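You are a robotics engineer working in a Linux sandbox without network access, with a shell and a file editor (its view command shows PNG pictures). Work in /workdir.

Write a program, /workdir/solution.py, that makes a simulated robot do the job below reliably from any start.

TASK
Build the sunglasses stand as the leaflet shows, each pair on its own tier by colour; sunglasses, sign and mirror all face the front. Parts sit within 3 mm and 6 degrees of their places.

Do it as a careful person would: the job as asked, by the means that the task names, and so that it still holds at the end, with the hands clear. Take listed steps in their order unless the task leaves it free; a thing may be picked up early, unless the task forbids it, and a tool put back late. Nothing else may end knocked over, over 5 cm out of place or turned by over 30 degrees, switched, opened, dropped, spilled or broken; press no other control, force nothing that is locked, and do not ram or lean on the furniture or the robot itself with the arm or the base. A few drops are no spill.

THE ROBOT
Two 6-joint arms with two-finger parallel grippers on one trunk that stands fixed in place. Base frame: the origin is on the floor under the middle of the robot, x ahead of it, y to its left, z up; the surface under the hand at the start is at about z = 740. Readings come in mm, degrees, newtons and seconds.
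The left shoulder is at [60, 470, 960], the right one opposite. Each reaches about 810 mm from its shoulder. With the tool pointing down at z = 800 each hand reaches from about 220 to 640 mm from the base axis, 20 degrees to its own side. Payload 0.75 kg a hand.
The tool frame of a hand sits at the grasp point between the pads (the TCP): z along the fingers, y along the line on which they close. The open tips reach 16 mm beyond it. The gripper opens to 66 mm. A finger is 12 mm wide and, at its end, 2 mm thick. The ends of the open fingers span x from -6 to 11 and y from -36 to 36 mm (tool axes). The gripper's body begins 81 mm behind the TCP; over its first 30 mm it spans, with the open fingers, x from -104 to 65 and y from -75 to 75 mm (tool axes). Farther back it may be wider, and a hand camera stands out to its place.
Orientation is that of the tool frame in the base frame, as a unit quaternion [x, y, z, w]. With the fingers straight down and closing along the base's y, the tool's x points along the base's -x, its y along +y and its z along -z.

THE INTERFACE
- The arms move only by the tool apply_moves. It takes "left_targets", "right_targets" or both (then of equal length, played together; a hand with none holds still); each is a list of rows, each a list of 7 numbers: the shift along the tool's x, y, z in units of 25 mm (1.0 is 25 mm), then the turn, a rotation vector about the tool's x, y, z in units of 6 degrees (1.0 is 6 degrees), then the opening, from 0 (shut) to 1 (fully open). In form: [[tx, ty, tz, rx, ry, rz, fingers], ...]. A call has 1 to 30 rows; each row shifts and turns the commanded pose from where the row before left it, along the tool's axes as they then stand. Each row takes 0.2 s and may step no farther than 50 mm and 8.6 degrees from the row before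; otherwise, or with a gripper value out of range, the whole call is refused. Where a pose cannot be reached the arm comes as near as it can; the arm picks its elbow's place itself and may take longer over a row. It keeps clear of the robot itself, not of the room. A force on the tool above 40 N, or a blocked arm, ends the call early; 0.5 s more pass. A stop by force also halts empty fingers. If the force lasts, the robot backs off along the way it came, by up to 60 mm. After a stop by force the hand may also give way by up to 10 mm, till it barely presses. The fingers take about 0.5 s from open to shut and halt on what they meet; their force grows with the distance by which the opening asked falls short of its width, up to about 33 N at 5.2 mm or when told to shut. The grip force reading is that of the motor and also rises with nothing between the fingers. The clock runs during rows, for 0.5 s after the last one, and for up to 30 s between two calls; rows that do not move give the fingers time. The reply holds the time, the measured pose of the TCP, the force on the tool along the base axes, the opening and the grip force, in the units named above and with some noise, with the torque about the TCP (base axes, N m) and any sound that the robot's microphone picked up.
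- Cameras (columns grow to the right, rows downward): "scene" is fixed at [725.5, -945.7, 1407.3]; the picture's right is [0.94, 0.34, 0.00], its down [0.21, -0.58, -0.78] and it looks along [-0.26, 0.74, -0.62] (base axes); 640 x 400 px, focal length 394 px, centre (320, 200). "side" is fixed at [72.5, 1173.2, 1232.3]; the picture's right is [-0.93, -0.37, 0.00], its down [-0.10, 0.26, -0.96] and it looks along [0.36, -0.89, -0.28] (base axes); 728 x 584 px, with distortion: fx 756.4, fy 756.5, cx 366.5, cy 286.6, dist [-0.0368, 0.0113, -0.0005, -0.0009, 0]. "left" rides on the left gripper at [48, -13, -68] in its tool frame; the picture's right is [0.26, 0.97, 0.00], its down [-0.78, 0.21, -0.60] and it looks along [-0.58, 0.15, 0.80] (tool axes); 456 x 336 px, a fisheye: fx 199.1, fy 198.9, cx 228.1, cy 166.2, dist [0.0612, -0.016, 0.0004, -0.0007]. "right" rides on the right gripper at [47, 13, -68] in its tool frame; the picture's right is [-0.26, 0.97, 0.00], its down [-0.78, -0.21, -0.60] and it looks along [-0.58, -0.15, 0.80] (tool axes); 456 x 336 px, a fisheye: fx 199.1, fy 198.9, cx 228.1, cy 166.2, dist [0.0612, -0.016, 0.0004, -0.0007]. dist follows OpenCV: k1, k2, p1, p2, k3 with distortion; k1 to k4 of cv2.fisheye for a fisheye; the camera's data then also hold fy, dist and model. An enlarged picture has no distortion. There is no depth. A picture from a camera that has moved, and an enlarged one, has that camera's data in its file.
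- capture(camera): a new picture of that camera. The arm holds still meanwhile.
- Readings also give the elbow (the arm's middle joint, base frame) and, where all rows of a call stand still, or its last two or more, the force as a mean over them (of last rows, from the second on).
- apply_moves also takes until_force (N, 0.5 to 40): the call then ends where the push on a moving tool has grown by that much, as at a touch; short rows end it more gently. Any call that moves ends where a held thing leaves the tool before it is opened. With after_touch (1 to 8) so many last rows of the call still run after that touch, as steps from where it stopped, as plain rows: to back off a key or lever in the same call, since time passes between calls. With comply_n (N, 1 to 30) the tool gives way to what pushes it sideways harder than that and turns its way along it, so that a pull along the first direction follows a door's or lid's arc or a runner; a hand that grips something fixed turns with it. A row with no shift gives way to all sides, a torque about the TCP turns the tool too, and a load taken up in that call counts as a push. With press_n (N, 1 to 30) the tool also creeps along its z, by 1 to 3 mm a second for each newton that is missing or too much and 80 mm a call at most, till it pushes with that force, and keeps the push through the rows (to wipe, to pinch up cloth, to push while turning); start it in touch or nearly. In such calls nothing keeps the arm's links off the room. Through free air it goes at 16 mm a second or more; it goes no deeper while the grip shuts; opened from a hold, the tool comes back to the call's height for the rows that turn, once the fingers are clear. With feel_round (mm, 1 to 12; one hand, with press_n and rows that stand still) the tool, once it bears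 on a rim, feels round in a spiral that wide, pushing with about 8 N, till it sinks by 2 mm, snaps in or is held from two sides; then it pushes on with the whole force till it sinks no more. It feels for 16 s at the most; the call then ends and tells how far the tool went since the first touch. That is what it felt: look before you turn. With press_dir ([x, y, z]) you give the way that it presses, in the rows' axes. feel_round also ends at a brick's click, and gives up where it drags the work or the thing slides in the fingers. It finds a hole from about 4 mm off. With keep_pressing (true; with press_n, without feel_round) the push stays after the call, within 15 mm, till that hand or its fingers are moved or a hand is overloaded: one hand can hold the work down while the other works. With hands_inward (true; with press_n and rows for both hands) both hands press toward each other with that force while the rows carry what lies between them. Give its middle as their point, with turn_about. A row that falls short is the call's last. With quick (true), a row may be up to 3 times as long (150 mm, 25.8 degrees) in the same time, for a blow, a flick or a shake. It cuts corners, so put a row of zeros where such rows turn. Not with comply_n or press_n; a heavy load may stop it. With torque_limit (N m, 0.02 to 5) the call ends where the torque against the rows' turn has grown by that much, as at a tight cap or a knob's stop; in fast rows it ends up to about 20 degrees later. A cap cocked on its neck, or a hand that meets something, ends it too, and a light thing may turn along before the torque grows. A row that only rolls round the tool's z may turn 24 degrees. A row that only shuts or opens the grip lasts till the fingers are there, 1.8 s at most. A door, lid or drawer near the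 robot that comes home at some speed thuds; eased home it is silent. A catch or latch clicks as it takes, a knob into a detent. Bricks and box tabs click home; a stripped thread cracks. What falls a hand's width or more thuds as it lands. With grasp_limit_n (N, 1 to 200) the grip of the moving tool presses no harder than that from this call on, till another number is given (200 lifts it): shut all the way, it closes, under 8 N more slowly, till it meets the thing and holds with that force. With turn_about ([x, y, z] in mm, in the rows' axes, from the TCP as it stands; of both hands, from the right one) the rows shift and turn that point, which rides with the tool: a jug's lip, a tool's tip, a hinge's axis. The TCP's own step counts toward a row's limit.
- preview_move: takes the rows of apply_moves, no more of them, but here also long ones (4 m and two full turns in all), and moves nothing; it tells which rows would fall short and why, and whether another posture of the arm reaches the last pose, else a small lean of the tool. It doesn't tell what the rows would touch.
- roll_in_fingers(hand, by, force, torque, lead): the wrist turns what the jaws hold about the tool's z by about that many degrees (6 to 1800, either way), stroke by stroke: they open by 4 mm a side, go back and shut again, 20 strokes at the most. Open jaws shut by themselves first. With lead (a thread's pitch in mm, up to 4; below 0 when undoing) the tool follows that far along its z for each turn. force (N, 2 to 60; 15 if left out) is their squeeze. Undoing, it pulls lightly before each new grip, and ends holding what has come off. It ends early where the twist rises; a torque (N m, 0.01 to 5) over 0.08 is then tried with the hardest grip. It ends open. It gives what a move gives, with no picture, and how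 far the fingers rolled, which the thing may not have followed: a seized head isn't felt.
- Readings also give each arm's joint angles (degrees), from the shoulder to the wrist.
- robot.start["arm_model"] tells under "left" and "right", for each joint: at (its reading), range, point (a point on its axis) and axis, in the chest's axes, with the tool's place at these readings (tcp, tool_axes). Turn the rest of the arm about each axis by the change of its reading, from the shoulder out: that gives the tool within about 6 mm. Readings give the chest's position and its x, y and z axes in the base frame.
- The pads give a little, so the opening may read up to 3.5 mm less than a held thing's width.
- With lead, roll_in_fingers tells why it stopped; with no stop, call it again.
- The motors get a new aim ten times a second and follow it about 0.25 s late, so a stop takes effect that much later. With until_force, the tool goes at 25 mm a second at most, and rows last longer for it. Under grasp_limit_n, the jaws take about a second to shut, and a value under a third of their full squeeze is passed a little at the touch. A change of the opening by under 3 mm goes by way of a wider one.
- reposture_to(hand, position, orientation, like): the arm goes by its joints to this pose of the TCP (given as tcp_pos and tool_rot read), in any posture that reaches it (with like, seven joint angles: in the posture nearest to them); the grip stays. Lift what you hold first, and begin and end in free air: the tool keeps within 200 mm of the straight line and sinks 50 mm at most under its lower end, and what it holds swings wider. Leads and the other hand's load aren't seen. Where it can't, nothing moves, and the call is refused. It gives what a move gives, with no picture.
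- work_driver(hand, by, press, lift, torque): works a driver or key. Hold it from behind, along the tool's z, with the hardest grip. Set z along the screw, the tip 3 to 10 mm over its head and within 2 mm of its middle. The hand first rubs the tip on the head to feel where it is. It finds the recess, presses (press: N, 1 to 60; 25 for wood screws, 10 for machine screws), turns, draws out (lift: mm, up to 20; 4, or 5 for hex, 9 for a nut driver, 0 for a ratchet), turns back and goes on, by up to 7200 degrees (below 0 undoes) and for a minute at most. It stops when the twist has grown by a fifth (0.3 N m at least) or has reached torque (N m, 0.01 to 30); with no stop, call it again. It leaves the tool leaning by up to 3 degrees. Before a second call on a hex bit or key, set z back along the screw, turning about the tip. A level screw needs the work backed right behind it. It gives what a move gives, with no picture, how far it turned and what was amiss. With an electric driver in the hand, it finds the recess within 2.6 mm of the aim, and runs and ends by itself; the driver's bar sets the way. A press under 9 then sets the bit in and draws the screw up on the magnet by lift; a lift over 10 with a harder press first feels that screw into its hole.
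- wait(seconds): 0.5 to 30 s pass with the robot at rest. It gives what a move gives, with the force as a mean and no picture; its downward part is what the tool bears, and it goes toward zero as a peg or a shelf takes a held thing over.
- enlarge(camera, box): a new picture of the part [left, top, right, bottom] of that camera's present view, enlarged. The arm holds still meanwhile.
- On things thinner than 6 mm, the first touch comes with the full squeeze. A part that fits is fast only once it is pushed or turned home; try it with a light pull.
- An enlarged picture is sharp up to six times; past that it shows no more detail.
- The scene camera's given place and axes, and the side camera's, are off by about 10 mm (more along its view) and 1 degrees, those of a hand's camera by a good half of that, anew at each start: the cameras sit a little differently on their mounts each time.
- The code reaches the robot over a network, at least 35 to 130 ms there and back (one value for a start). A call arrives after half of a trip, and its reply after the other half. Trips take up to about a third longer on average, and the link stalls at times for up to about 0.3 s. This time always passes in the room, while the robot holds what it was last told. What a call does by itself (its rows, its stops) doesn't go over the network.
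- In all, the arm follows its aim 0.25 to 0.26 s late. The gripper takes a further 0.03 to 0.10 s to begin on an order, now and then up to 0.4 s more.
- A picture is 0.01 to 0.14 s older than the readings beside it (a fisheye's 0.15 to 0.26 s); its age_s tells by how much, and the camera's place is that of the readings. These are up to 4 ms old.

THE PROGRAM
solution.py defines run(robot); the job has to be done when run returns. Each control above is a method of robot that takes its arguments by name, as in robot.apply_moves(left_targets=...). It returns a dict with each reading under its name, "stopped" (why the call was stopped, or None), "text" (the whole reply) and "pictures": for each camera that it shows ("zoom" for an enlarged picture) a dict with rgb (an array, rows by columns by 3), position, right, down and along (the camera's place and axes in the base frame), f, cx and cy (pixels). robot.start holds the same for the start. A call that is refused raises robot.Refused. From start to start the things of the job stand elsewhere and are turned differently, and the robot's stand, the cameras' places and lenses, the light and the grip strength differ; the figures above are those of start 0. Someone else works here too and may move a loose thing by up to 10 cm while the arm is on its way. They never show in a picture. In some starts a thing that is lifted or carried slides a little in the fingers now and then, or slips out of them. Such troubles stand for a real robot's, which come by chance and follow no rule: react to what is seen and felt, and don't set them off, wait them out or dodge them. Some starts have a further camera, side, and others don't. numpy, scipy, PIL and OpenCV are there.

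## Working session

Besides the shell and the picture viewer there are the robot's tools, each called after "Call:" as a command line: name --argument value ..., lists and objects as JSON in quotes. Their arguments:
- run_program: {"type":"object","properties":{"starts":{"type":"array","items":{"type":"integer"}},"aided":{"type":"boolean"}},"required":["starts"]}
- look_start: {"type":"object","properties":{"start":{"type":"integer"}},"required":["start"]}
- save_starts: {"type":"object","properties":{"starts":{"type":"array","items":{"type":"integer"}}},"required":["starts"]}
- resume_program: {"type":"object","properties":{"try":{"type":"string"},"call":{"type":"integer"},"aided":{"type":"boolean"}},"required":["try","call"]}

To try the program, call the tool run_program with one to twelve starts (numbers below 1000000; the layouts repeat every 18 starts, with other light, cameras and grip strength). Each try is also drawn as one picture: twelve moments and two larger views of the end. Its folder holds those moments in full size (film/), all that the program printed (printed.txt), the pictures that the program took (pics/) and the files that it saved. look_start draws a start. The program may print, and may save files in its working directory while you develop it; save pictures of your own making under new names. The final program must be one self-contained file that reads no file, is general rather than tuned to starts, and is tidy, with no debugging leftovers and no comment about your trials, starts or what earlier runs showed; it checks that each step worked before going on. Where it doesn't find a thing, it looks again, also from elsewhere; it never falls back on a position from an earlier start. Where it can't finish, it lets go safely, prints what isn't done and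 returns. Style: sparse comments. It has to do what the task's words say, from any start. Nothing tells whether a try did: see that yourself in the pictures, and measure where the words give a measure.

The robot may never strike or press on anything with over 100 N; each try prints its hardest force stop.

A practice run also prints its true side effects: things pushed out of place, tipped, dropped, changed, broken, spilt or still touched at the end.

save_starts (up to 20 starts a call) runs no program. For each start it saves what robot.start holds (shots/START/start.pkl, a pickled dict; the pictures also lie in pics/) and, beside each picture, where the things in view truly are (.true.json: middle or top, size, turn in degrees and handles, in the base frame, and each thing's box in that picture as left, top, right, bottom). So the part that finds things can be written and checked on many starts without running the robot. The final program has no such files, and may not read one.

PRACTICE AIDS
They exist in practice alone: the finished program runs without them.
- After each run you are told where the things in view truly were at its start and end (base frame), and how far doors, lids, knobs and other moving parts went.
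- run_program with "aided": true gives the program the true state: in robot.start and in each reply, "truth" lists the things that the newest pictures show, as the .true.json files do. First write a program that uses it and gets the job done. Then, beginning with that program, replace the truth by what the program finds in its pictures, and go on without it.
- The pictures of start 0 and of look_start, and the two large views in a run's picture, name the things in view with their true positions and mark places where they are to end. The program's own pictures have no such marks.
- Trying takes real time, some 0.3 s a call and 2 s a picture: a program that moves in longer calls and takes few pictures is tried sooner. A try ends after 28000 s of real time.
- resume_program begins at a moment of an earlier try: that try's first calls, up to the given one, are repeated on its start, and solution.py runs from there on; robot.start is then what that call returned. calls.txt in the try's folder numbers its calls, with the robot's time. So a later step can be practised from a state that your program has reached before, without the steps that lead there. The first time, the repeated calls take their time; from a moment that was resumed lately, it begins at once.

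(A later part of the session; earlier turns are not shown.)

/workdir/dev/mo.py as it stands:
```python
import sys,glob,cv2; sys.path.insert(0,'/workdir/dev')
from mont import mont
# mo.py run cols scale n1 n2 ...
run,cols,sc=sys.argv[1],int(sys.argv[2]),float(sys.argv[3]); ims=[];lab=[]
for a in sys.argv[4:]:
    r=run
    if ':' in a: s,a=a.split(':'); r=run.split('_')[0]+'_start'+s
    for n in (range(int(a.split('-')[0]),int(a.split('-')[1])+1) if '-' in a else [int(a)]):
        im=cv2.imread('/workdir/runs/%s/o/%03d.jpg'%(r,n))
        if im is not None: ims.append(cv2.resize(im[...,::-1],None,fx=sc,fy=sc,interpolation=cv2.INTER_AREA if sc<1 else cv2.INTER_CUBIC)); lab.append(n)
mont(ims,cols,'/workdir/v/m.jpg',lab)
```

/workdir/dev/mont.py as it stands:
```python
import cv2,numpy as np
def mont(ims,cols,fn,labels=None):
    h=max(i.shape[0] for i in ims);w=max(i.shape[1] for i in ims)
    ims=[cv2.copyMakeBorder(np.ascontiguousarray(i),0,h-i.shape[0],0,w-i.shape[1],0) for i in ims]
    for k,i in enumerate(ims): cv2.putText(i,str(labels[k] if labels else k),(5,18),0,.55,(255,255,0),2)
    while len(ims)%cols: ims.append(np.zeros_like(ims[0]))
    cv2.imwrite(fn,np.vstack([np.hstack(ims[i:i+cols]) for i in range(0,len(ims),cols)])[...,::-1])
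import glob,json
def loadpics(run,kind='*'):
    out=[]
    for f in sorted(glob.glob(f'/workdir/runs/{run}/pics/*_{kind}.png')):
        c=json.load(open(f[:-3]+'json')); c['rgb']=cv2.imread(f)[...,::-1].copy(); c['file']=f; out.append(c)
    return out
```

```bash
cd /workdir; n=$(grep -n "CHECKPOINT.*post" runs/046_start274/log.txt | head -1 | cut -d: -f1); sed -n "$n,$((n+150))p" runs/046_start274/log.txt | cut -c1-200 | grep -v "  carry   \|at grip"
```

```text
 388 CHECKPOINT 228 post
 389 GRASP post right 86 [ 303.7 -366.1  740. ] tilt 18.0 skew 0 at [ 0.  0. 40.]
 393 L65 r post[0.59 0.50 0.97 n175 s1.0]
 395 L66 r post[0.65 0.55 0.97 n150 s0.8]
 396   width 22.3 24
 398 L67 r post[0.58 0.56 0.97 n131 s0.3] !cap[0.00 0.00 0.00 n0 s0.0]
 398   held [ 0.3 -0.  -0.8  0.1  0.   0.2]
 404 L68 r post[0.51 0.46 0.96 n134 s0.6] plinth[0.61 0.50 0.97 n150 s0.7] yellow[0.70 0.57 0.76 n103 s0.4] beam[0.73 0.52 0.98 n180 s0.6] !gbar[0.00 0.00 0.00 n0 s0.0] tbar[0.71 0.53 0.99 n236 s0.4] 
 408 L69 r post[0.51 0.46 0.97 n132 s0.1] plinth[0.36 0.37 0.81 n62 s1.8] yellow[0.69 0.60 0.71 n113 s2.6] !beam[0.00 0.00 0.00 n0 s0.0] tbar[0.72 0.52 0.97 n156 s1.2] !gbar[0.00 0.00 0.00 n0 s0.0] !s
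 409 CHECKPOINT 243 enter
 411   carry T [-0.4 -2.   3.7 -0.3  0.1 -0. ] [0.6 1.  7. ]
 411   try 0 False [0. 0.] [ 0.4 -0.1]
 414 L70 r post[0.52 0.49 0.90 n131 s0.1] plinth[0.34 0.34 0.72 n65 s2.0] yellow[0.64 0.57 0.77 n117 s1.2] !beam[0.00 0.00 0.00 n0 s0.0] tbar[0.74 0.52 0.97 n148 s0.5] !gbar[0.00 0.00 0.00 n0 s0.0] !s
 414 CHECKPOINT 249 enter
 418   carry T [ 1.1 -0.5  3.3 -0.3 -0.1 -0.1] [-0.5 -0.1  4.4]
 418   try 1 False [-0.6  0.1] [-1.2  0.7]
 423 L71 r post[0.49 0.47 0.94 n136 s0.4] plinth[0.35 0.35 0.72 n65 s1.8] yellow[0.66 0.58 0.76 n120 s0.9] !beam[0.85 0.50 0.92 n22 s1.3] tbar[0.73 0.52 0.97 n146 s0.4] !gbar[0.00 0.00 0.00 n0 s0.0] !
 423 CHECKPOINT 257 enter
 426   carry T [ 0.4  0.4 -1.5  0.2 -0.3 -0.2] [-0.9 -0.8  2.4]
 427   carry T [ 0.7 -0.8 -0.5 -0.  -0.3 -0.2] [-0.2 -1.9  5.8]
 427   home -0.5
 427   try 2 True [ 0.4 -0.5] [1.5 0.4]
 429 L72 r post[0.55 0.49 0.97 n179 s0.4] plinth[0.31 0.32 0.81 n55 s1.4] !beam[0.85 0.50 0.92 n25 s0.8] tbar[0.75 0.51 0.96 n132 s0.8] gbar[0.46 0.26 0.89 n107 s1.5] !sign[0.00 0.00 0.00 n0 s0.0]
 429   RESULT post True 0.55 0.49 [-0.2  0.   0.  -0.3  0.1  0.2]
 432 CHECKPOINT 265 beam
 432 GRASP beam right 33 [ 389.9 -162.3  739.9] tilt 18.0 skew 0 at [0.  0.  7.5]
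 435 L73 r beam[0.59 0.43 0.96 n490 s0.9] beam[0.64 0.47 0.93 n357 s0.8]
 437 L74 r beam[0.58 0.40 0.99 n411 s0.6] beam[0.68 0.58 0.96 n235 s0.6]
 440   width 26.9 28
 442 L75 r beam[0.57 0.40 0.95 n360 s0.4] beam[0.59 0.42 0.94 n428 s0.6]
 442   held [ 1.2  0.1  2.1 -0.2  0.6 -0.1]
 447 L76 r beam[0.60 0.46 0.96 n364 s0.6] post[0.52 0.46 0.96 n189 s0.6] yellow[0.75 0.60 0.97 n209 s0.9] beam[0.72 0.50 0.93 n100 s1.1] !gbar[0.73 0.51 0.75 n21 s0.8] tbar[0.63 0.55 0.98 n254 s1.3] p
 452 L77 r beam[0.56 0.34 0.96 n369 s0.2] !post[0.00 0.00 0.00 n0 s0.0] yellow[0.66 0.59 0.90 n303 s0.9] !beam[0.00 0.00 0.00 n0 s0.0] tbar[0.61 0.56 0.96 n246 s0.6] !gbar[0.00 0.00 0.00 n0 s0.0] !pli
 452 CHECKPOINT 282 enter
 456   carry T [ 2.   1.7  4.   0.4 -0.3 -0.1] [2.4 1.9 9.4]
 456   try 0 False [0. 0.] [0.8 0. ]
 460 L78 r beam[0.56 0.32 0.98 n369 s0.2] !post[0.00 0.00 0.00 n0 s0.0] yellow[0.65 0.59 0.91 n313 s0.3] !beam[0.00 0.00 0.00 n0 s0.0] tbar[0.60 0.56 0.97 n246 s0.4] !gbar[0.00 0.00 0.00 n0 s0.0] !pli
 460 CHECKPOINT 289 enter
 463   carry T [ 0.3 -0.1  0.3 -0.2 -0.1 -0.2] [1.5 0.7 2.2]
 465   carry T [-0.7  0.1  0.6 -0.1 -0.4 -0. ] [0.7 1.2 2.2]
 465   home 0.6
 465   try 1 True [-1.2 -0. ] [-1.7 -0.1]
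 468 L79 r beam[0.43 0.26 0.99 n424 s1.0] post[0.48 0.46 0.75 n78 s0.5] yellow[0.71 0.67 0.96 n384 s1.1] !beam[0.00 0.00 0.00 n0 s0.0] plinth[0.37 0.37 0.92 n69 s2.0] tbar[0.69 0.58 0.98 n272 s0.9] gb
 468   RESULT beam True 0.43 0.56 [-0.8 -0.5 -1.1 -0.2  0.3  0.1]
 471 CHECKPOINT 297 temple bar
 473 GRASP temple bar right 415 [ 541.9 -364.5  739.9] tilt 45.0 skew 0 at [-30.    0.    7.5]
 476 L80 r tbar[0.77 0.62 0.96 n312 s0.7] gbar[0.58 0.57 0.81 n211 s0.8]
 479 L81 r tbar[0.75 0.61 0.97 n307 s0.7] gbar[0.53 0.45 0.76 n129 s0.8]
 481   width 22.7 24
 483 L82 r tbar[0.70 0.54 0.95 n250 s0.7] gbar[0.56 0.52 0.84 n338 s1.0] cap[0.60 0.50 0.92 n56 s0.2] beam[0.48 0.48 0.86 n178 s0.7]
 483   held [-1.4 -0.2 -1.6 -0.2  0.8  0.4]
 484 PASS temple bar right 55 gap 16.0 [335.   70.  989.5] at [0.  0.  7.5]
 489 L83 r tbar[0.71 0.59 0.96 n262 s0.8] beam[0.41 0.41 0.92 n56 s0.4] !post[0.00 0.00 0.00 n0 s0.0] yellow[0.73 0.51 0.85 n111 s1.0] tbar[0.57 0.51 0.94 n145 s0.9] !beam[0.00 0.00 0.00 n0 s0.0] !gba
 493 L84 l tbar[0.60 0.52 0.89 n271 s0.7] beam[0.64 0.50 0.88 n69 s0.5] !post[0.00 0.00 0.00 n0 s0.0] yellow[0.72 0.61 0.86 n500 s0.4] !beam[0.00 0.00 0.00 n0 s0.0] gbar[0.73 0.61 0.91 n81 s1.4] plint
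 496 L85 l tbar[0.58 0.55 0.95 n256 s1.8] beam[0.55 0.38 0.93 n112 s1.1] !post[0.00 0.00 0.00 n0 s0.0] yellow[0.75 0.70 0.80 n325 s1.5] !tbar[0.92 0.50 0.83 n13 s0.7] !beam[0.00 0.00 0.00 n0 s0.0] gba
 499   width 22.9 24
 505 L86 l tbar[0.62 0.56 0.95 n185 s0.7] beam[0.58 0.44 0.97 n160 s2.7] !post[0.00 0.00 0.00 n0 s0.0] yellow[0.76 0.69 0.83 n286 s2.1] !beam[0.00 0.00 0.00 n0 s0.0] gbar[0.67 0.56 0.91 n81 s1.4] plin
 511 L87 l tbar[0.62 0.55 0.96 n199 s0.6] beam[0.49 0.46 0.99 n272 s1.0] post[0.54 0.50 0.81 n52 s0.7] tbar[0.59 0.40 0.94 n112 s1.0] yellow[0.64 0.57 0.61 n271 s1.5] beam[0.73 0.50 0.94 n44 s0.9] !pl
 516 L88 l tbar[0.67 0.55 0.93 n191 s0.5] beam[0.62 0.48 0.98 n95 s1.3] !post[0.34 0.39 0.95 n11 s0.3] tbar[0.51 0.50 0.90 n64 s0.4] beam[0.66 0.31 0.97 n124 s1.3] !plinth[0.77 0.50 0.96 n20 s0.1] pin
 517 CHECKPOINT 324 enter
 520   carry T [-2.5 -0.8  1.6 -0.3  0.1 -0.4] [-1.1  0.7  4.1]
 521   carry T [-3.7 -0.8  3.5 -0.2  0.3 -0.2] [-0.9  1.7  9.1]
 523   carry T [-3.4 -2.2  1.9 -0.2  0.5 -0.2] [-1.1  2.6 11.8]
 523   home 1.9
 524   tenon 0.43
 524   try 0 True [0. 0.] [-0.4 -0.7]
 529 L89 l tbar[0.43 0.28 0.92 n209 s3.0] !beam[0.33 0.14 0.93 n97 s3.4] post[0.44 0.31 0.98 n31 s1.6] !tbar[0.80 0.50 0.75 n14 s0.3] beam[0.64 0.50 0.97 n134 s1.5] !plinth[0.73 0.50 0.97 n22 s0.4] pi
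 529   RESULT temple bar True 0.43 0.65 [-1.4  1.2  2.3 -0.6 -0.5 -0.1]
 532 L90 l tbar[0.41 0.27 0.88 n219 s1.7] beam[0.37 0.16 0.98 n86 s3.5] !post[0.72 0.51 0.97 n22 s0.7] !tbar[0.70 0.50 0.75 n18 s1.0] beam[0.59 0.39 0.95 n116 s1.4] !plinth[0.73 0.50 0.90 n17 s0.2] pi
 532   RESULT temple bar True 0.41 0.65 [-2.9  1.3  2.6 -0.2 -0.3 -2.3]
 535   width 24.5 24
 539 L91 l tbar[0.38 0.34 0.90 n199 s0.4] beam[0.61 0.55 0.98 n111 s1.2] post[0.59 0.40 0.95 n31 s0.5] tbar[0.67 0.59 0.95 n56 s1.1] beam[0.63 0.32 0.96 n118 s0.9] !plinth[0.71 0.50 0.96 n22 s0.5] pin
 539 CHECKPOINT 341 enter
 544   carry T [-0.4 -0.1  0.3  0.1  0.1 -0.1] [-0.7  0.1  4.5]
 546   carry T [-1.2 -1.   2.4 -0.3  0.4 -0.6] [-2.6  0.9  9.6]
 547   carry T [-1.5 -1.8  1.6 -0.2  0.2 -0.2] [-4.4  6.6  9.9]
 547   home 1.6
 548   tenon 0.25
 548   try 1 False [0.5 0.8] [1.1 0.1]
 553   wider temple bar [ 0.5 -0.   0.1 -2.1  0.1 -0. ] 0.39 198
 553 L92 l tbar[0.41 0.39 0.89 n196 s1.6] beam[0.64 0.51 0.98 n99 s0.7] post[0.63 0.47 0.96 n32 s0.8] tbar[0.56 0.51 0.94 n54 s0.5] beam[0.64 0.42 0.98 n116 s0.8] !plinth[0.70 0.50 0.96 n21 s0.5] pink
 553 CHECKPOINT 351 enter
 557   carry T [-0.2  1.8  1.   0.3  0.1 -0. ] [ 0.8 -1.3  3.6]
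 558   carry T [-0.9  0.7  2.2  0.4  0.3 -0. ] [-0.5 -0.4  7. ]
 559   carry T [-1.  -0.3  1.3 -0.1  0.2 -0.3] [-0.7  5.1  5.4]
 559   home 1.3
 560   tenon 0.52
 560   try 2 True [-0.4  1.2] [0.1 1.3]
 566 L93 l tbar[0.42 0.23 0.91 n252 s2.4] beam[0.36 0.15 0.93 n92 s2.7] post[0.62 0.48 0.97 n28 s0.7] !tbar[0.00 0.00 0.00 n0 s0.0] beam[0.62 0.49 0.98 n130 s1.5] !plinth[0.77 0.50 0.97 n21 s0.0] pink
 567   RESULT temple bar True 0.42 0.36 [-2.2  1.1  3.  -0.  -0.3 -0.9]
 568   tenon 0.13
 570 L94 l tbar[0.39 0.25 0.93 n247 s1.9] !beam[0.33 0.14 0.98 n87 s2.3] !post[0.73 0.51 0.97 n22 s0.8] tbar[0.63 0.50 0.75 n27 s0.6] beam[0.53 0.38 0.97 n118 s1.1] !plinth[0.31 0.43 0.90 n18 s0.2] pi
 570   RESULT temple bar True 0.39 0.36 [-1.4  0.9  1.9 -0.1  0.3  0.5]
 572   tenon 0.07
 576   width 24.4 24
 579   wider temple bar [ 0.4 -0.1  0.1 -2.7 -0.2  0.2] 0.41 200
 580 L95 l tbar[0.44 0.37 0.92 n199 s2.0] beam[0.62 0.52 0.98 n103 s1.4] post[0.62 0.46 0.96 n31 s1.0] tbar[0.66 0.51 0.94 n53 s1.0] beam[0.62 0.37 0.97 n117 s0.8] !plinth[0.65 0.50 0.96 n21 s0.7] pin
 580 CHECKPOINT 371 enter
 585   carry T [ 0.5  0.3  0.7  0.3 -0.  -0.2] [ 0.2 -0.9  3.2]
 586   carry T [-1.3 -0.6  2.3  0.3  0.2  0.1] [0.1 0.7 5. ]
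 588   carry T [-1.3 -0.3  1.9  0.4  0.3  0.1] [-1.3  3.4  4.7]
 588   home 1.9
 589   tenon 0.21
 589   try 3 False [-1.2  0.3] [-0.5 -0.2]
 594 L96 l tbar[0.47 0.39 0.91 n203 s1.4] beam[0.48 0.46 0.99 n261 s0.9] post[0.52 0.49 0.80 n59 s0.4] tbar[0.63 0.50 0.96 n115 s1.2] yellow[0.67 0.62 0.75 n284 s1.5] beam[0.72 0.50 0.94 n31 s0.5] !pl
```

```bash
cd /workdir; cat src/i_join.py
```

```text
from i_hands import *  #D

# ---------------------------------------------------------------- joining

PLAY = {"beam": (0.3, 0.3, 0.1, 0.15, 0.15, 1.3), "sign": (0.3, 0.3, 0.2, 1.5, 0.3, 0.3),
        "mirror": (0.3, 0.3, 0.2, 1.5, 0.3, 0.6), "sunglasses": (1, 1, 0.3, 0.4, 0.4, 0.8)}

RISKY = 45  # the cost of a grip that may touch the tier above
TENON_LIGHT = {"temple bar": 0.4, "grooved bar": 0.76}  # the least brightness of a tenon's top against the bar's own


def play_of(part):
    return np.array(PLAY.get(part.kind.split()[-1], (0.25, 0.25, 0.1, 0.2, 0.2, 0.9)))


def misfit(part):
    return twist(inv(part.parent.T @ part.place) @ part.where())


def seated(part, depth, slack=1.6):
    """Sunglasses lie loose in their groove; the other parts are guided once they are well in."""
    miss = abs(misfit(part))
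    if "sunglasses" in part.kind:
        return norm(miss[:2]) < slack and miss[2] < 2.8 and miss[3:].max() < 4
    return norm(miss[:2]) < 3.5 and miss[2] < min(0.4 * depth, 5) and miss[3:].max() < 6


def lead(taps):
    """The aim that offsets the part's drift in earlier taps, each given by its aim and by where the part came down."""
    return np.clip(sum((aim - down for aim, down in taps), np.zeros(2)) / (len(taps) + 0.7), -2, 2)


def next_aim(taps):
    """Where the hole most likely is after these failed taps."""
    spots = lattice(*[np.linspace(-4, 4, 25)] * 2)

    def near(points, sigma):
        return np.exp(-0.5 * (norm(spots - points, axis=-1) / sigma) ** 2)
    chance = np.prod([near(0, 1.2)] + [1 - 0.8 * near(down, 1.1) for _, down in taps], 0)
    return spots[(near(spots[:, None], 1.1) @ chance).argmax()] + lead(taps)


class Joiner(Hands):
    """Fits parts into the stand."""

    def __init__(self, robot):
        super().__init__(robot)
        self.stand, self.astray = [], False

    def loosen(self):
        """After a touch each part of the stand may lie anywhere within its play."""
        offsets = [np.clip(misfit(part), -2 * play_of(part), 2 * play_of(part)) for part in self.stand[1:]]
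        self.blur(self.stand[:1], on_table(0.7, 0.3))
        for part, offset in zip(self.stand[1:], offsets):
            kept = 1 if "sunglasses" in part.kind else 0.6
            self.tie(part, part.parent, part.place @ nudge(kept * offset), play_of(part))

    def squared(self, T, limit):
        """The pose T turned about its upright, by no more than the limit, to run with the plinth."""
        turn = (heading((inv(T) @ self.stand[0].T)[:3, 0]) + 90) % 180 - 90
        return T @ flat(0, 0, 0, np.clip(turn, -limit, limit))

    def peek(self, arm, goal, height, parent):
        """The posture beside the goal from which the camera sees most of what is to take the held part."""
        points = app(parent.T, parent.shape.edges[:, :3])
        points = points[np.argsort(norm(points - goal[:3, 3] - 15 * Z, axis=1))[:200:2]]
        shifts = np.r_[[0 * X], 45 * spin(2, np.arange(0, 360, 45))[:, :, 0]] + height * Z
        T = goal @ pose(shifts) @ inv(arm.held.T)
        q, ease = reachable(arm, T)
        solids = np.r_[moved(arm.held.shape.screen, arm.held.T), fingers(arm.width, -60).screen]
        shows = [1 - hidden(app(inv(t @ arm.eye()), points), moved(solids, inv(arm.eye()))).mean() for t in T]
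        free = (ease > 0) & (self.obstacles().clearance(arm, q, self.hand(arm)) > 12)
        return q[np.argmax(np.where(free, shows, 0) + 0.05 * (np.arange(len(q)) == 0))]

    def lower(self, arm, goal, heights):
        """Comes down over a pose without ever rising, as a joint that turns back first loses its way."""
        height = (arm.held.where() - goal)[2, 3]
        for i, step in enumerate([*heights, heights[-1], heights[-1]]):
            miss = self.carry(arm, raised(goal, min(step, height - 0.7)))
            height = (arm.held.where() - goal)[2, 3]
            if i >= len(heights) - 1 and (norm(miss[:2]) < 0.9 or height < heights[-1] - 1.2):
                break

    def enter_slot(self, arm, goal, depth):
        """Dips one corner of a tab into its slot, slides it against two walls and rights it there."""
        half = TABS[arm.held.kind]

        def leaning(signs, x, y, z, pitch, roll):
            corner = np.r_[signs * half, -depth]
            R = spin(1, signs[0] * np.degrees(pitch / half[0] / 2)) @ spin(0, -signs[1] * roll)
            return goal @ pose(np.r_[signs * (half + [x, y]), z], R) @ pose(-corner)

        def ease(signs):
            q, ease = reachable(arm, np.array([leaning(signs, *stage) for stage in stages]) @ inv(arm.held.T))
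            return min(ease.min(), self.obstacles().clearance(arm, q[:1], spheres(arm.width, arm))[0])

        stages = ((-4, -half[1], 0, 8, 20), (-4, -half[1], -2.5, 8, 20), (-4, 1.5, -4, 8, 16), (-4, 1, -4.5, 8, 3),
                  (2.5, 0.5, -5, 8, 0), (1.5, 0, -8, 4, 0))
        signs = max(lattice((1, -1), (1, -1)), key=ease)
        self.lower(arm, leaning(signs, *stages[0]), (8, 3))
        for stage in stages[1:]:
            self.carry(arm, leaning(signs, *stage), 0.1, 0)

    def lay_on(self, arm, aim):
        """Nothing guides sunglasses, so they are brought by sight to just over their place; tells whether they are."""
        part, aim = arm.held, np.r_[aim, 0, 0, 0, 0]
        for _ in range(3):
            for _ in range(5):
                miss = self.carry(arm, raised(part.parent.T @ part.place @ nudge(aim), 1.4))
                if norm(miss[:2]) < 0.65 and abs(miss[2]) < 1:
                    break
            self.check_held(arm, part.parent, around=part.parent.T @ part.place)
            miss = misfit(part) - aim
            dbg.log("  lay", miss, aim[:2])  #D
            if norm(miss[:2]) < 0.9 and miss[2] < 3:
                break
        return norm(miss[:2]) < 2 and miss[2] < 3.5

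    def tenon_shows(self, arm, bar):
        """Whether a tenon fills the bar's hole. The readings cannot tell, as the beam tips under a bar."""
        pic = arm.zoom(app(bar.where(), lattice((-45, 45), (-25, 25), (0, 15))))
        self.age(arm)
        self.blur([bar], IN_GRIP)
        self.track(arm, pic, bar)
        T = self.predict(arm, bar)[0]

        def light(x, z):
            points = app(T, lattice((x - 1, x, x + 1), (-1, 0, 1), (z,)))
            return np.median(sample(pic.colour, pic.project(points)[None])[..., 0]) + 1e-3
        ratio = max(min(light(5.5 * end, z) / light(11.5 * end, 10) for end in (1, -1)) for z in (9.3, 8))
        dbg.log("  tenon %.2f" % ratio)  #D
        return ratio > TENON_LIGHT[bar.kind]

    def press_home(self, arm, depth):
        """Follows up a part that has touched down; tells whether it went home."""
        part = arm.held
        parent, place = part.parent, part.place
        if misfit(part)[2] > max(depth - 2.5, 3):
            return False
        goal = self.squared(self.squared(parent.T, 1.5 * ("bar" in part.kind)) @ place, 1)
        for push in (1, 3, 5):
            if self.carry(arm, goal, 0.12, push)[2] < 2:
                break
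        dbg.log("  home %.1f" % misfit(part)[2])  #D
        return self.tenon_shows(arm, part) if "bar" in part.kind else misfit(part)[2] < 4

    def go_in(self, arm, depth, aim):
        """One try at putting the held part in; tells whether it went home, and where it came down."""
        part = arm.held
        goal = self.squared(part.parent.T @ part.place, 0.4)
        if "sunglasses" in part.kind:
            self.lower(arm, goal @ pose((*aim, 0)), (10, 6.5))
            return self.lay_on(arm, aim), aim
        if part.kind in TABS:
            self.enter_slot(arm, goal @ pose((*2.2 * aim, 0)), depth)
            return self.press_home(arm, depth), aim
        if "bar" in part.kind:  # a beam that tips takes its tenon outward
            goal = goal @ pose(0.4 * unit(part.place[:3, 3] * Y) @ part.place[:3, :3])
        self.lower(arm, goal @ pose((*aim, 0)), (depth + 5.5, depth + 3))
        down = (inv(goal) @ part.where())[:2, 3]
        self.carry(arm, raised(goal @ pose((*aim, 0)), max(depth - 5, 0)), 0.1, 0)
        return self.press_home(arm, depth), down

    def let_go(self, arm, depth):
        """Opens the hand and looks whether the part sits in its place; if not, grips it again."""
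        part, g, score, tool = arm.held, arm.grip, arm.held.score, arm.tool()
        self.release(arm)
        part.built = True
        self.stand.append(part)
        for rise in (28, 55):
            self.reach(arm, raised(tool, rise), partly=True)
            self.loosen()
            self.blur([part], np.array([1, 1, 1, 1, 1, 1]))
            seen = part in self.watch(arm, part, part.parent, around=part.parent.T @ part.place)
            dbg.log("  RESULT", part.kind, seen, "%.2f %.2f" % (part.score, score), misfit(part))  #D
            clear = seen and (depth > 30 or part.score > 0.72 * min(score, 0.6))
            if clear and seated(part, depth) and ("bar" not in part.kind or self.tenon_shows(arm, part)):
                self.reach(arm, raised(tool, HOVER + 5), partly=True)
                return True
        self.stand.pop().built = False
        if not seen or abs(misfit(part)[3:]).max() > 8:
            self.put(part, raised(part.parent.T @ part.place, depth / 2), np.array([2, 2, 3, 2, 2, 2]))
        self.reach(arm, raised(part.T @ GRIPS[part.kind].poses[g], 8))
        self.close_on(part, arm, g)
        return False

    def check_over(self, arm):
        """Looks at the held part and at its place on the stand."""
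        part = arm.held
        self.loosen()
        return any(seen.built for seen in self.check_held(arm, part.parent, around=part.parent.T @ part.place))

    def insert(self, arm, parent, place, depth):
        """Fits the held part at its place in the parent's frame."""
        part, taps, loose = arm.held, [], "sunglasses" in arm.held.kind
        part.parent, part.place = parent, place
        for attempt in range(12):
            if attempt % 4 == 0:
                self.travel(arm, self.peek(arm, parent.T @ place, depth + 28, parent))
                if not self.check_over(arm):
                    self.astray = True
                    raise Trouble("the stand is not where it was")
                self.carry(arm, raised(parent.T @ place, depth + 20), 0.5)
            self.carry(arm, raised(parent.T @ place, depth + 10))
            self.check_held(arm, parent, around=parent.T @ place)
            dbg.checkpoint(self, "enter")  #D
            aim = lead(taps) if loose else next_aim(taps)
            home, down = self.go_in(arm, depth, aim)
            dbg.log("  try", attempt, home, aim, down)  #D
            if home and self.let_go(arm, depth):
                return
            taps.append((aim, misfit(part)[:2] if loose and home else down))
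            self.lift(arm, depth + 18 - misfit(part)[2], 0.3)
            self.loosen()
        raise Trouble("the %s does not go in" % part.kind)

    def inspect(self, part):
        """Looks at a pair's front from several sides, as its temples may have swung; tells whether it showed."""
        seen, part.telling = 0, FRONTS[part.kind]
        self.blur([part], on_table(2, 1))
        for slope, skip, arm in itertools.product((60, 35), (0, 3), self.arms):
            if seen < 2 and self.view(app(part.T, 25 * Z), 210, slope, skip, [arm]):
                seen += part in self.watch(arm, part, part.parent)
        dbg.log("INSPECT", part.kind, seen, misfit(part))  #D
        return seen > 0

    def reseat(self, part, aim):
        """Grips sunglasses that have crept and lays them anew; tells whether a hand could get at them."""
        grips = GRIPS[part.kind]
        costs = np.max([self.costs(part.kind, T, self.obstacles(part), only=grips.skews == 0, away=behind)
                        for T in (part.T, part.parent.T @ part.place)], 0)
        if costs.min() > (RISKY if seated(part, 5, 2.7) else 1000):
            return False
        a, g = np.argwhere(costs == costs.min())[0]
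        dbg.log("RESEAT", part.kind, costs.min())  #D
        arm = self.arms[a]
        self.grasp(part, arm, g, away=behind)
        try:
            self.check_held(arm, part.parent)
            self.lay_on(arm, aim)
        finally:
            self.release(arm)
            self.reach(arm, behind(arm.tool(), HOVER), 0.3, partly=True)
        return True

    def find_stand(self):
        """Finds the plinth afresh, should it have been moved, and with it all that stands on it."""
        plinth, parts = self.stand[0], self.parts
        for skip in range(3):
            if not (arm := self.view(plinth.T[:3, 3], 380, 25 * skip, skip)):
                continue
            pic = arm.zoom(frame(arm, plinth.T[:3, 3], 210))
            self.age(arm)
            self.parts = [part for part in parts if not part.built]
            found = self.search(arm, pic, [("plinth", np.eye(4))], in_workspace)
            self.parts = parts
            if found:
                dbg.log("STAND", twist(inv(plinth.T) @ found[0].T))  #D
                self.tie(plinth, found[0], np.eye(4), np.zeros(6))
                for part in self.stand[1:]:
                    self.tie(part, part.parent, part.place, play_of(part))
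                return
        self.blur(self.stand, on_table(10, 4))
        self.scan(plinth.T[:3, 3], 300, 50)
```

View /workdir/runs/046_start274/film.png

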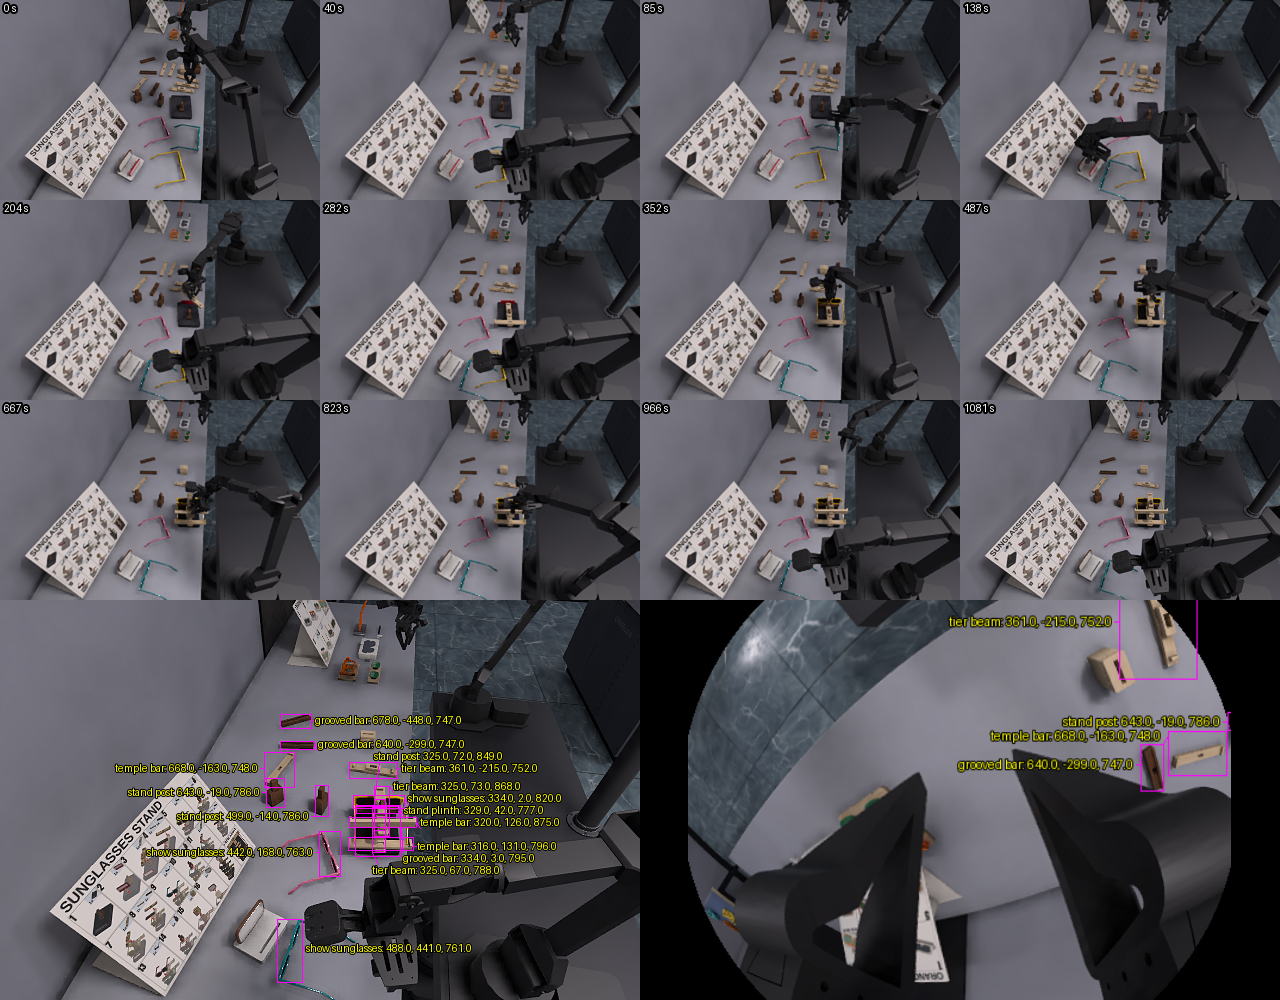

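```bash
cd /workdir; n=$(grep -n "CHECKPOINT 371" runs/046_start274/log.txt | head -1 | cut -d: -f1); sed -n "$n,\$p" runs/046_start274/log.txt | cut -c1-130 | grep -v "  carry   \|at grip\|CHECKP" | grep -v " L[0-9]* " | head -120; python dev/mo.py 046_start274 3 0.5 79 87 88 89 91 93
```

```text
 585   carry T [ 0.5  0.3  0.7  0.3 -0.  -0.2] [ 0.2 -0.9  3.2]
 586   carry T [-1.3 -0.6  2.3  0.3  0.2  0.1] [0.1 0.7 5. ]
 588   carry T [-1.3 -0.3  1.9  0.4  0.3  0.1] [-1.3  3.4  4.7]
 588   home 1.9
 589   tenon 0.21
 589   try 3 False [-1.2  0.3] [-0.5 -0.2]
 604   carry T [ 0.4  1.6  2.3  0.1  0.1 -0.4] [ 0.3 -1.4  3. ]
 605   carry T [-1.3  0.7  1.8  0.2  0.2 -0. ] [ 1.8 -0.6  5.1]
 605   home 1.8
 606   tenon 0.56
 606   try 4 True [-1.6  0.7] [-1.4  1.4]
 611   RESULT temple bar True 0.42 0.41 [-1.1  1.3  2.5  0.3  0.3  1.2]
 613   tenon 0.12
 616   RESULT temple bar True 0.41 0.41 [-0.8  0.8  2.   0.4  0.1  1.4]
 617   tenon 0.05
 619   width 24.4 24
 626   carry T [-0.  -1.  -0.3 -0.1  0.1 -0.1] [ 0.9 -1.2  2.3]
 627   carry T [-1.1 -2.1  1.4  0.1  0.5  0.2] [-2.4  4.1  5.3]
 627   home 1.4
 628   tenon 0.27
 628   try 5 False [ 0.4 -1.1] [-0.1 -0.6]
 636   carry T [-0.5  0.3  0.1  0.   0.1 -0.1] [-0.6 -0.7  2.6]
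 637   carry T [-1.3 -0.1  2.6  0.1  0.4 -0.3] [-3.8  4.2  6.2]
 638   carry T [-1.7 -1.   1.6  0.2 -0.   0.1] [-3.3  7.3  6.5]
 638   home 1.6
 639   tenon 0.32
 639   try 6 False [ 1.1 -0.9] [ 2.2 -0.8]
 643   wider temple bar [ 0.2  0.1  0.2 -1.6  0.5 -0.3] 0.40 199
 648   carry T [-0.9  1.9  0.8  0.3  0.1 -0.1] [ 0.  -0.7  3.8]
 649   carry T [-2.   1.2  2.   0.4  0.3 -0.2] [-0.1  2.3  4.2]
 650   carry T [-0.8 -0.5  0.7 -0.   0.   0.3] [-0.6  2.3  4.9]
 650   home 0.7
 651   tenon 0.42
 651   try 7 True [-1.6 -0.9] [-2.  -2.2]
 656   RESULT temple bar True 0.43 0.43 [-0.8 -0.   1.2  0.   0.4  1.2]
 657   tenon 0.15
 660   RESULT temple bar True 0.39 0.43 [-0.6 -0.1  1.3 -0.1  0.5  1.2]
 661   tenon 0.06
 663   width 24.4 24
 676   carry T [-0.3  0.5  1.8  0.2  0.2  0. ] [-0.8 -0.8  2.4]
 677   carry T [-0.5 -0.   3.  -0.1  0.3 -0.4] [-2.2  2.1  8.3]
 678   carry T [-1.  -1.   2.3 -0.1  0.1 -0.1] [-2.7  2.2  7.9]
 680   carry T [-1.7 -1.9  1.4 -0.5  0.2 -0.1] [-3.   6.  10.9]
 680   home 1.4
 680   tenon 0.26
 680   try 8 False [0.8 1.5] [1.1 1.9]
 692   carry T [-0.2  0.2  1.6 -0.1  0.2 -0.1] [ 0.3 -0.3  3. ]
 694   carry T [-0.9  1.   1.7  0.3  0.2 -0.3] [-2.   4.6  4.4]
 694   home 1.7
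 695   tenon 0.48
 695   try 9 True [ 0.1 -1.5] [ 0.2 -2.4]
 698   RESULT temple bar True 0.42 0.37 [-1.   1.4  1.5  0.9  0.7  1.1]
 700   tenon 0.16
 702   RESULT temple bar True 0.38 0.37 [-0.8  1.1  1.5  0.1  0.8  1.2]
 704   tenon 0.08
 706   width 24.4 24
 714   carry T [ 0.2  0.6  0.9 -0.  -0.  -0.2] [ 0.1 -0.4  2.2]
 715   carry T [-1.5  0.6  1.9  0.4  0.4 -0.1] [ 0.9 -0.7  5.1]
 715   home 1.9
 716   tenon 0.47
 716   try 10 True [-2.2  0.2] [-2.5 -0.3]
 719   RESULT temple bar True 0.43 0.36 [-0.8  1.   1.5  0.6  0.4  1. ]
 720   tenon 0.17
 722   RESULT temple bar True 0.38 0.36 [-0.7  0.8  1.7 -0.1  0.7  1. ]
 724   tenon 0.05
 726   width 24.1 24
 733   carry T [-0.1  1.   0.3  0.2  0.1 -0. ] [ 0.6 -0.7  2.4]
 734   carry T [-0.   1.5  1.6  0.4  0.3 -0.3] [-1.3  1.7  7.8]
 734   home 1.6
 735   tenon 0.28
 735   try 11 False [1.5 0.6] [ 1.3 -0. ]
 737 TROUBLE the temple bar does not go in 
 748   carry T [ 1.   0.3  1.9  0.2 -0.1  0.2] [-0.1 -1.3  1.9]
 750   carry T [-0.5 -0.8  2.5  0.2  0.2  0.1] [-0.5  0.4  5.8]
 751   carry T [-1.4 -1.   1.6 -0.1  0.2 -0.1] [-4.1  6.1  6.9]
 751   home 1.6
 752   tenon 0.25
 752   try 0 False [0. 0.] [0.8 0.4]
 758   carry T [-0.1  0.8  1.5  0.1  0.1 -0. ] [ 0.3 -2.2  2.9]
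 760   carry T [-1.6  0.4  2.2  0.4  0.4  0.1] [ 0.4 -1.2  4.9]
 761   carry T [-1.1 -0.4  1.4 -0.1  0.3  0.1] [-0.9  4.1  5.4]
 761   home 1.4
 762   tenon 0.49
 762   try 1 True [-0.8 -0.6] [-0.6 -0.4]
 767   RESULT temple bar True 0.42 0.36 [-0.8  0.5  1.9 -0.7  0.7  0.9]
 768   tenon 0.19
 770   RESULT temple bar True 0.39 0.36 [-0.7  0.5  1.9 -0.4  0.7  1. ]
 771   tenon 0.07
 774   width 24.3 24
 777   wider temple bar [ 0.1 -0.1  0.1 -2.2 -0.5  0.3] 0.38 200
 782   carry T [-1.   0.6  1.7 -0.2  0.1  0.3] [ 0.2 -1.6  2.7]
 783   carry T [-1.1  0.5  2.3  0.1  0.1 -0. ] [ 0.5 -1.4  3.7]
 784   carry T [-1.1 -0.   0.9  0.1  0.2 -0. ] [-0.1  1.6  5.3]
 784   home 0.9
 786   tenon 0.42
 786   try 2 True [-0.7  0.1] [-1.4  0.2]
 790   RESULT temple bar True 0.43 0.39 [-1.  -0.2  1.4 -0.1 -1.1  1.5]
 791   tenon 0.19
 793   RESULT temple bar True 0.41 0.39 [-0.6 -0.5  1.9  0.1 -1.3  1.7]
 794   tenon 0.14
 797   width 24.2 24
 801   wider temple bar [ 0.1  0.1  0.1 -3.9  1.2 -0.9] 0.37 201
 805   carry T [0.3 0.7 1.5 0.2 0.1 0.2] [ 0.2 -1.5  3. ]
 806   carry T [-0.6 -1.6  1.4 -0.5  0.1 -0.2] [-3.2  5.   8.5]
 806   home 1.4
 807   tenon 0.26
 807   try 3 False [ 0.6 -0.9] [ 1.5 -0.7]
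 815   wider temple bar [-0.2 -0.1 -0.2 -1.7  0.5 -0.2] 0.46 175
 819   carry T [-0.6  0.5  2.  -0.1  0.2 -0.1] [ 0.7 -1.   2.9]
 820   carry T [-2.   0.8  2.5  0.   0.3 -0. ] [0.1 0.4 5.3]
 821   carry T [-1.5  0.2  1.5  0.   0.   0.2] [1.6 0.2 6.1]
 821   home 1.5
 822   tenon 0.56
 822   try 4 True [-0.3  0.8] [-0.5  1.7]
 827   RESULT temple bar True 0.40 0.47 [-1.1  1.   2.1 -0.5  0.4  1.8]
 827   tenon 0.08
 831   RESULT temple bar True 0.40 0.47 [-0.9  0.6  1.8 -0.7  0.2  1.7]
 833   tenon 0.04
 835   width 9.0 24
 836 TROUBLE the fingers missed the temple bar 
```

View /workdir/v/m.jpg

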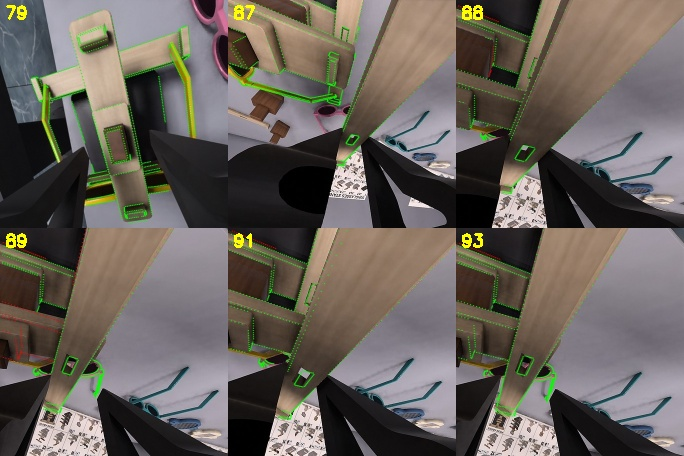

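```bash
cd /workdir; python dev/mo.py 046_start274 3 1.0 72 76 79 86 87 89; ls runs/046_start274/pics | wc -l; ls runs/046_start274/film; sed -n '/CHECKPOINT 297/,/CHECKPOINT 324/p' runs/046_start274/log.txt | grep " L8[3-8] " | cut -c1-330
```

```text
478
00_0s.png
01_40s.png
02_85s.png
03_138s.png
04_204s.png
05_282s.png
06_352s.png
07_487s.png
08_667s.png
09_823s.png
10_966s.png
11_1081s.png
 489 L83 r tbar[0.71 0.59 0.96 n262 s0.8] beam[0.41 0.41 0.92 n56 s0.4] !post[0.00 0.00 0.00 n0 s0.0] yellow[0.73 0.51 0.85 n111 s1.0] tbar[0.57 0.51 0.94 n145 s0.9] !beam[0.00 0.00 0.00 n0 s0.0] !gbar[0.00 0.00 0.00 n0 s0.0]
 493 L84 l tbar[0.60 0.52 0.89 n271 s0.7] beam[0.64 0.50 0.88 n69 s0.5] !post[0.00 0.00 0.00 n0 s0.0] yellow[0.72 0.61 0.86 n500 s0.4] !beam[0.00 0.00 0.00 n0 s0.0] gbar[0.73 0.61 0.91 n81 s1.4] plinth[0.88 0.50 0.96 n50 s0.8]
 496 L85 l tbar[0.58 0.55 0.95 n256 s1.8] beam[0.55 0.38 0.93 n112 s1.1] !post[0.00 0.00 0.00 n0 s0.0] yellow[0.75 0.70 0.80 n325 s1.5] !tbar[0.92 0.50 0.83 n13 s0.7] !beam[0.00 0.00 0.00 n0 s0.0] gbar[0.70 0.58 0.93 n81 s0.8]
 505 L86 l tbar[0.62 0.56 0.95 n185 s0.7] beam[0.58 0.44 0.97 n160 s2.7] !post[0.00 0.00 0.00 n0 s0.0] yellow[0.76 0.69 0.83 n286 s2.1] !beam[0.00 0.00 0.00 n0 s0.0] gbar[0.67 0.56 0.91 n81 s1.4] plinth[0.86 0.50 0.96 n49 s0.9]
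 511 L87 l tbar[0.62 0.55 0.96 n199 s0.6] beam[0.49 0.46 0.99 n272 s1.0] post[0.54 0.50 0.81 n52 s0.7] tbar[0.59 0.40 0.94 n112 s1.0] yellow[0.64 0.57 0.61 n271 s1.5] beam[0.73 0.50 0.94 n44 s0.9] !plinth[0.00 0.00 0.00 n0 s0.0]
 516 L88 l tbar[0.67 0.55 0.93 n191 s0.5] beam[0.62 0.48 0.98 n95 s1.3] !post[0.34 0.39 0.95 n11 s0.3] tbar[0.51 0.50 0.90 n64 s0.4] beam[0.66 0.31 0.97 n124 s1.3] !plinth[0.77 0.50 0.96 n20 s0.1] pink[0.47 0.43 0.78 n65 s0.3]
```

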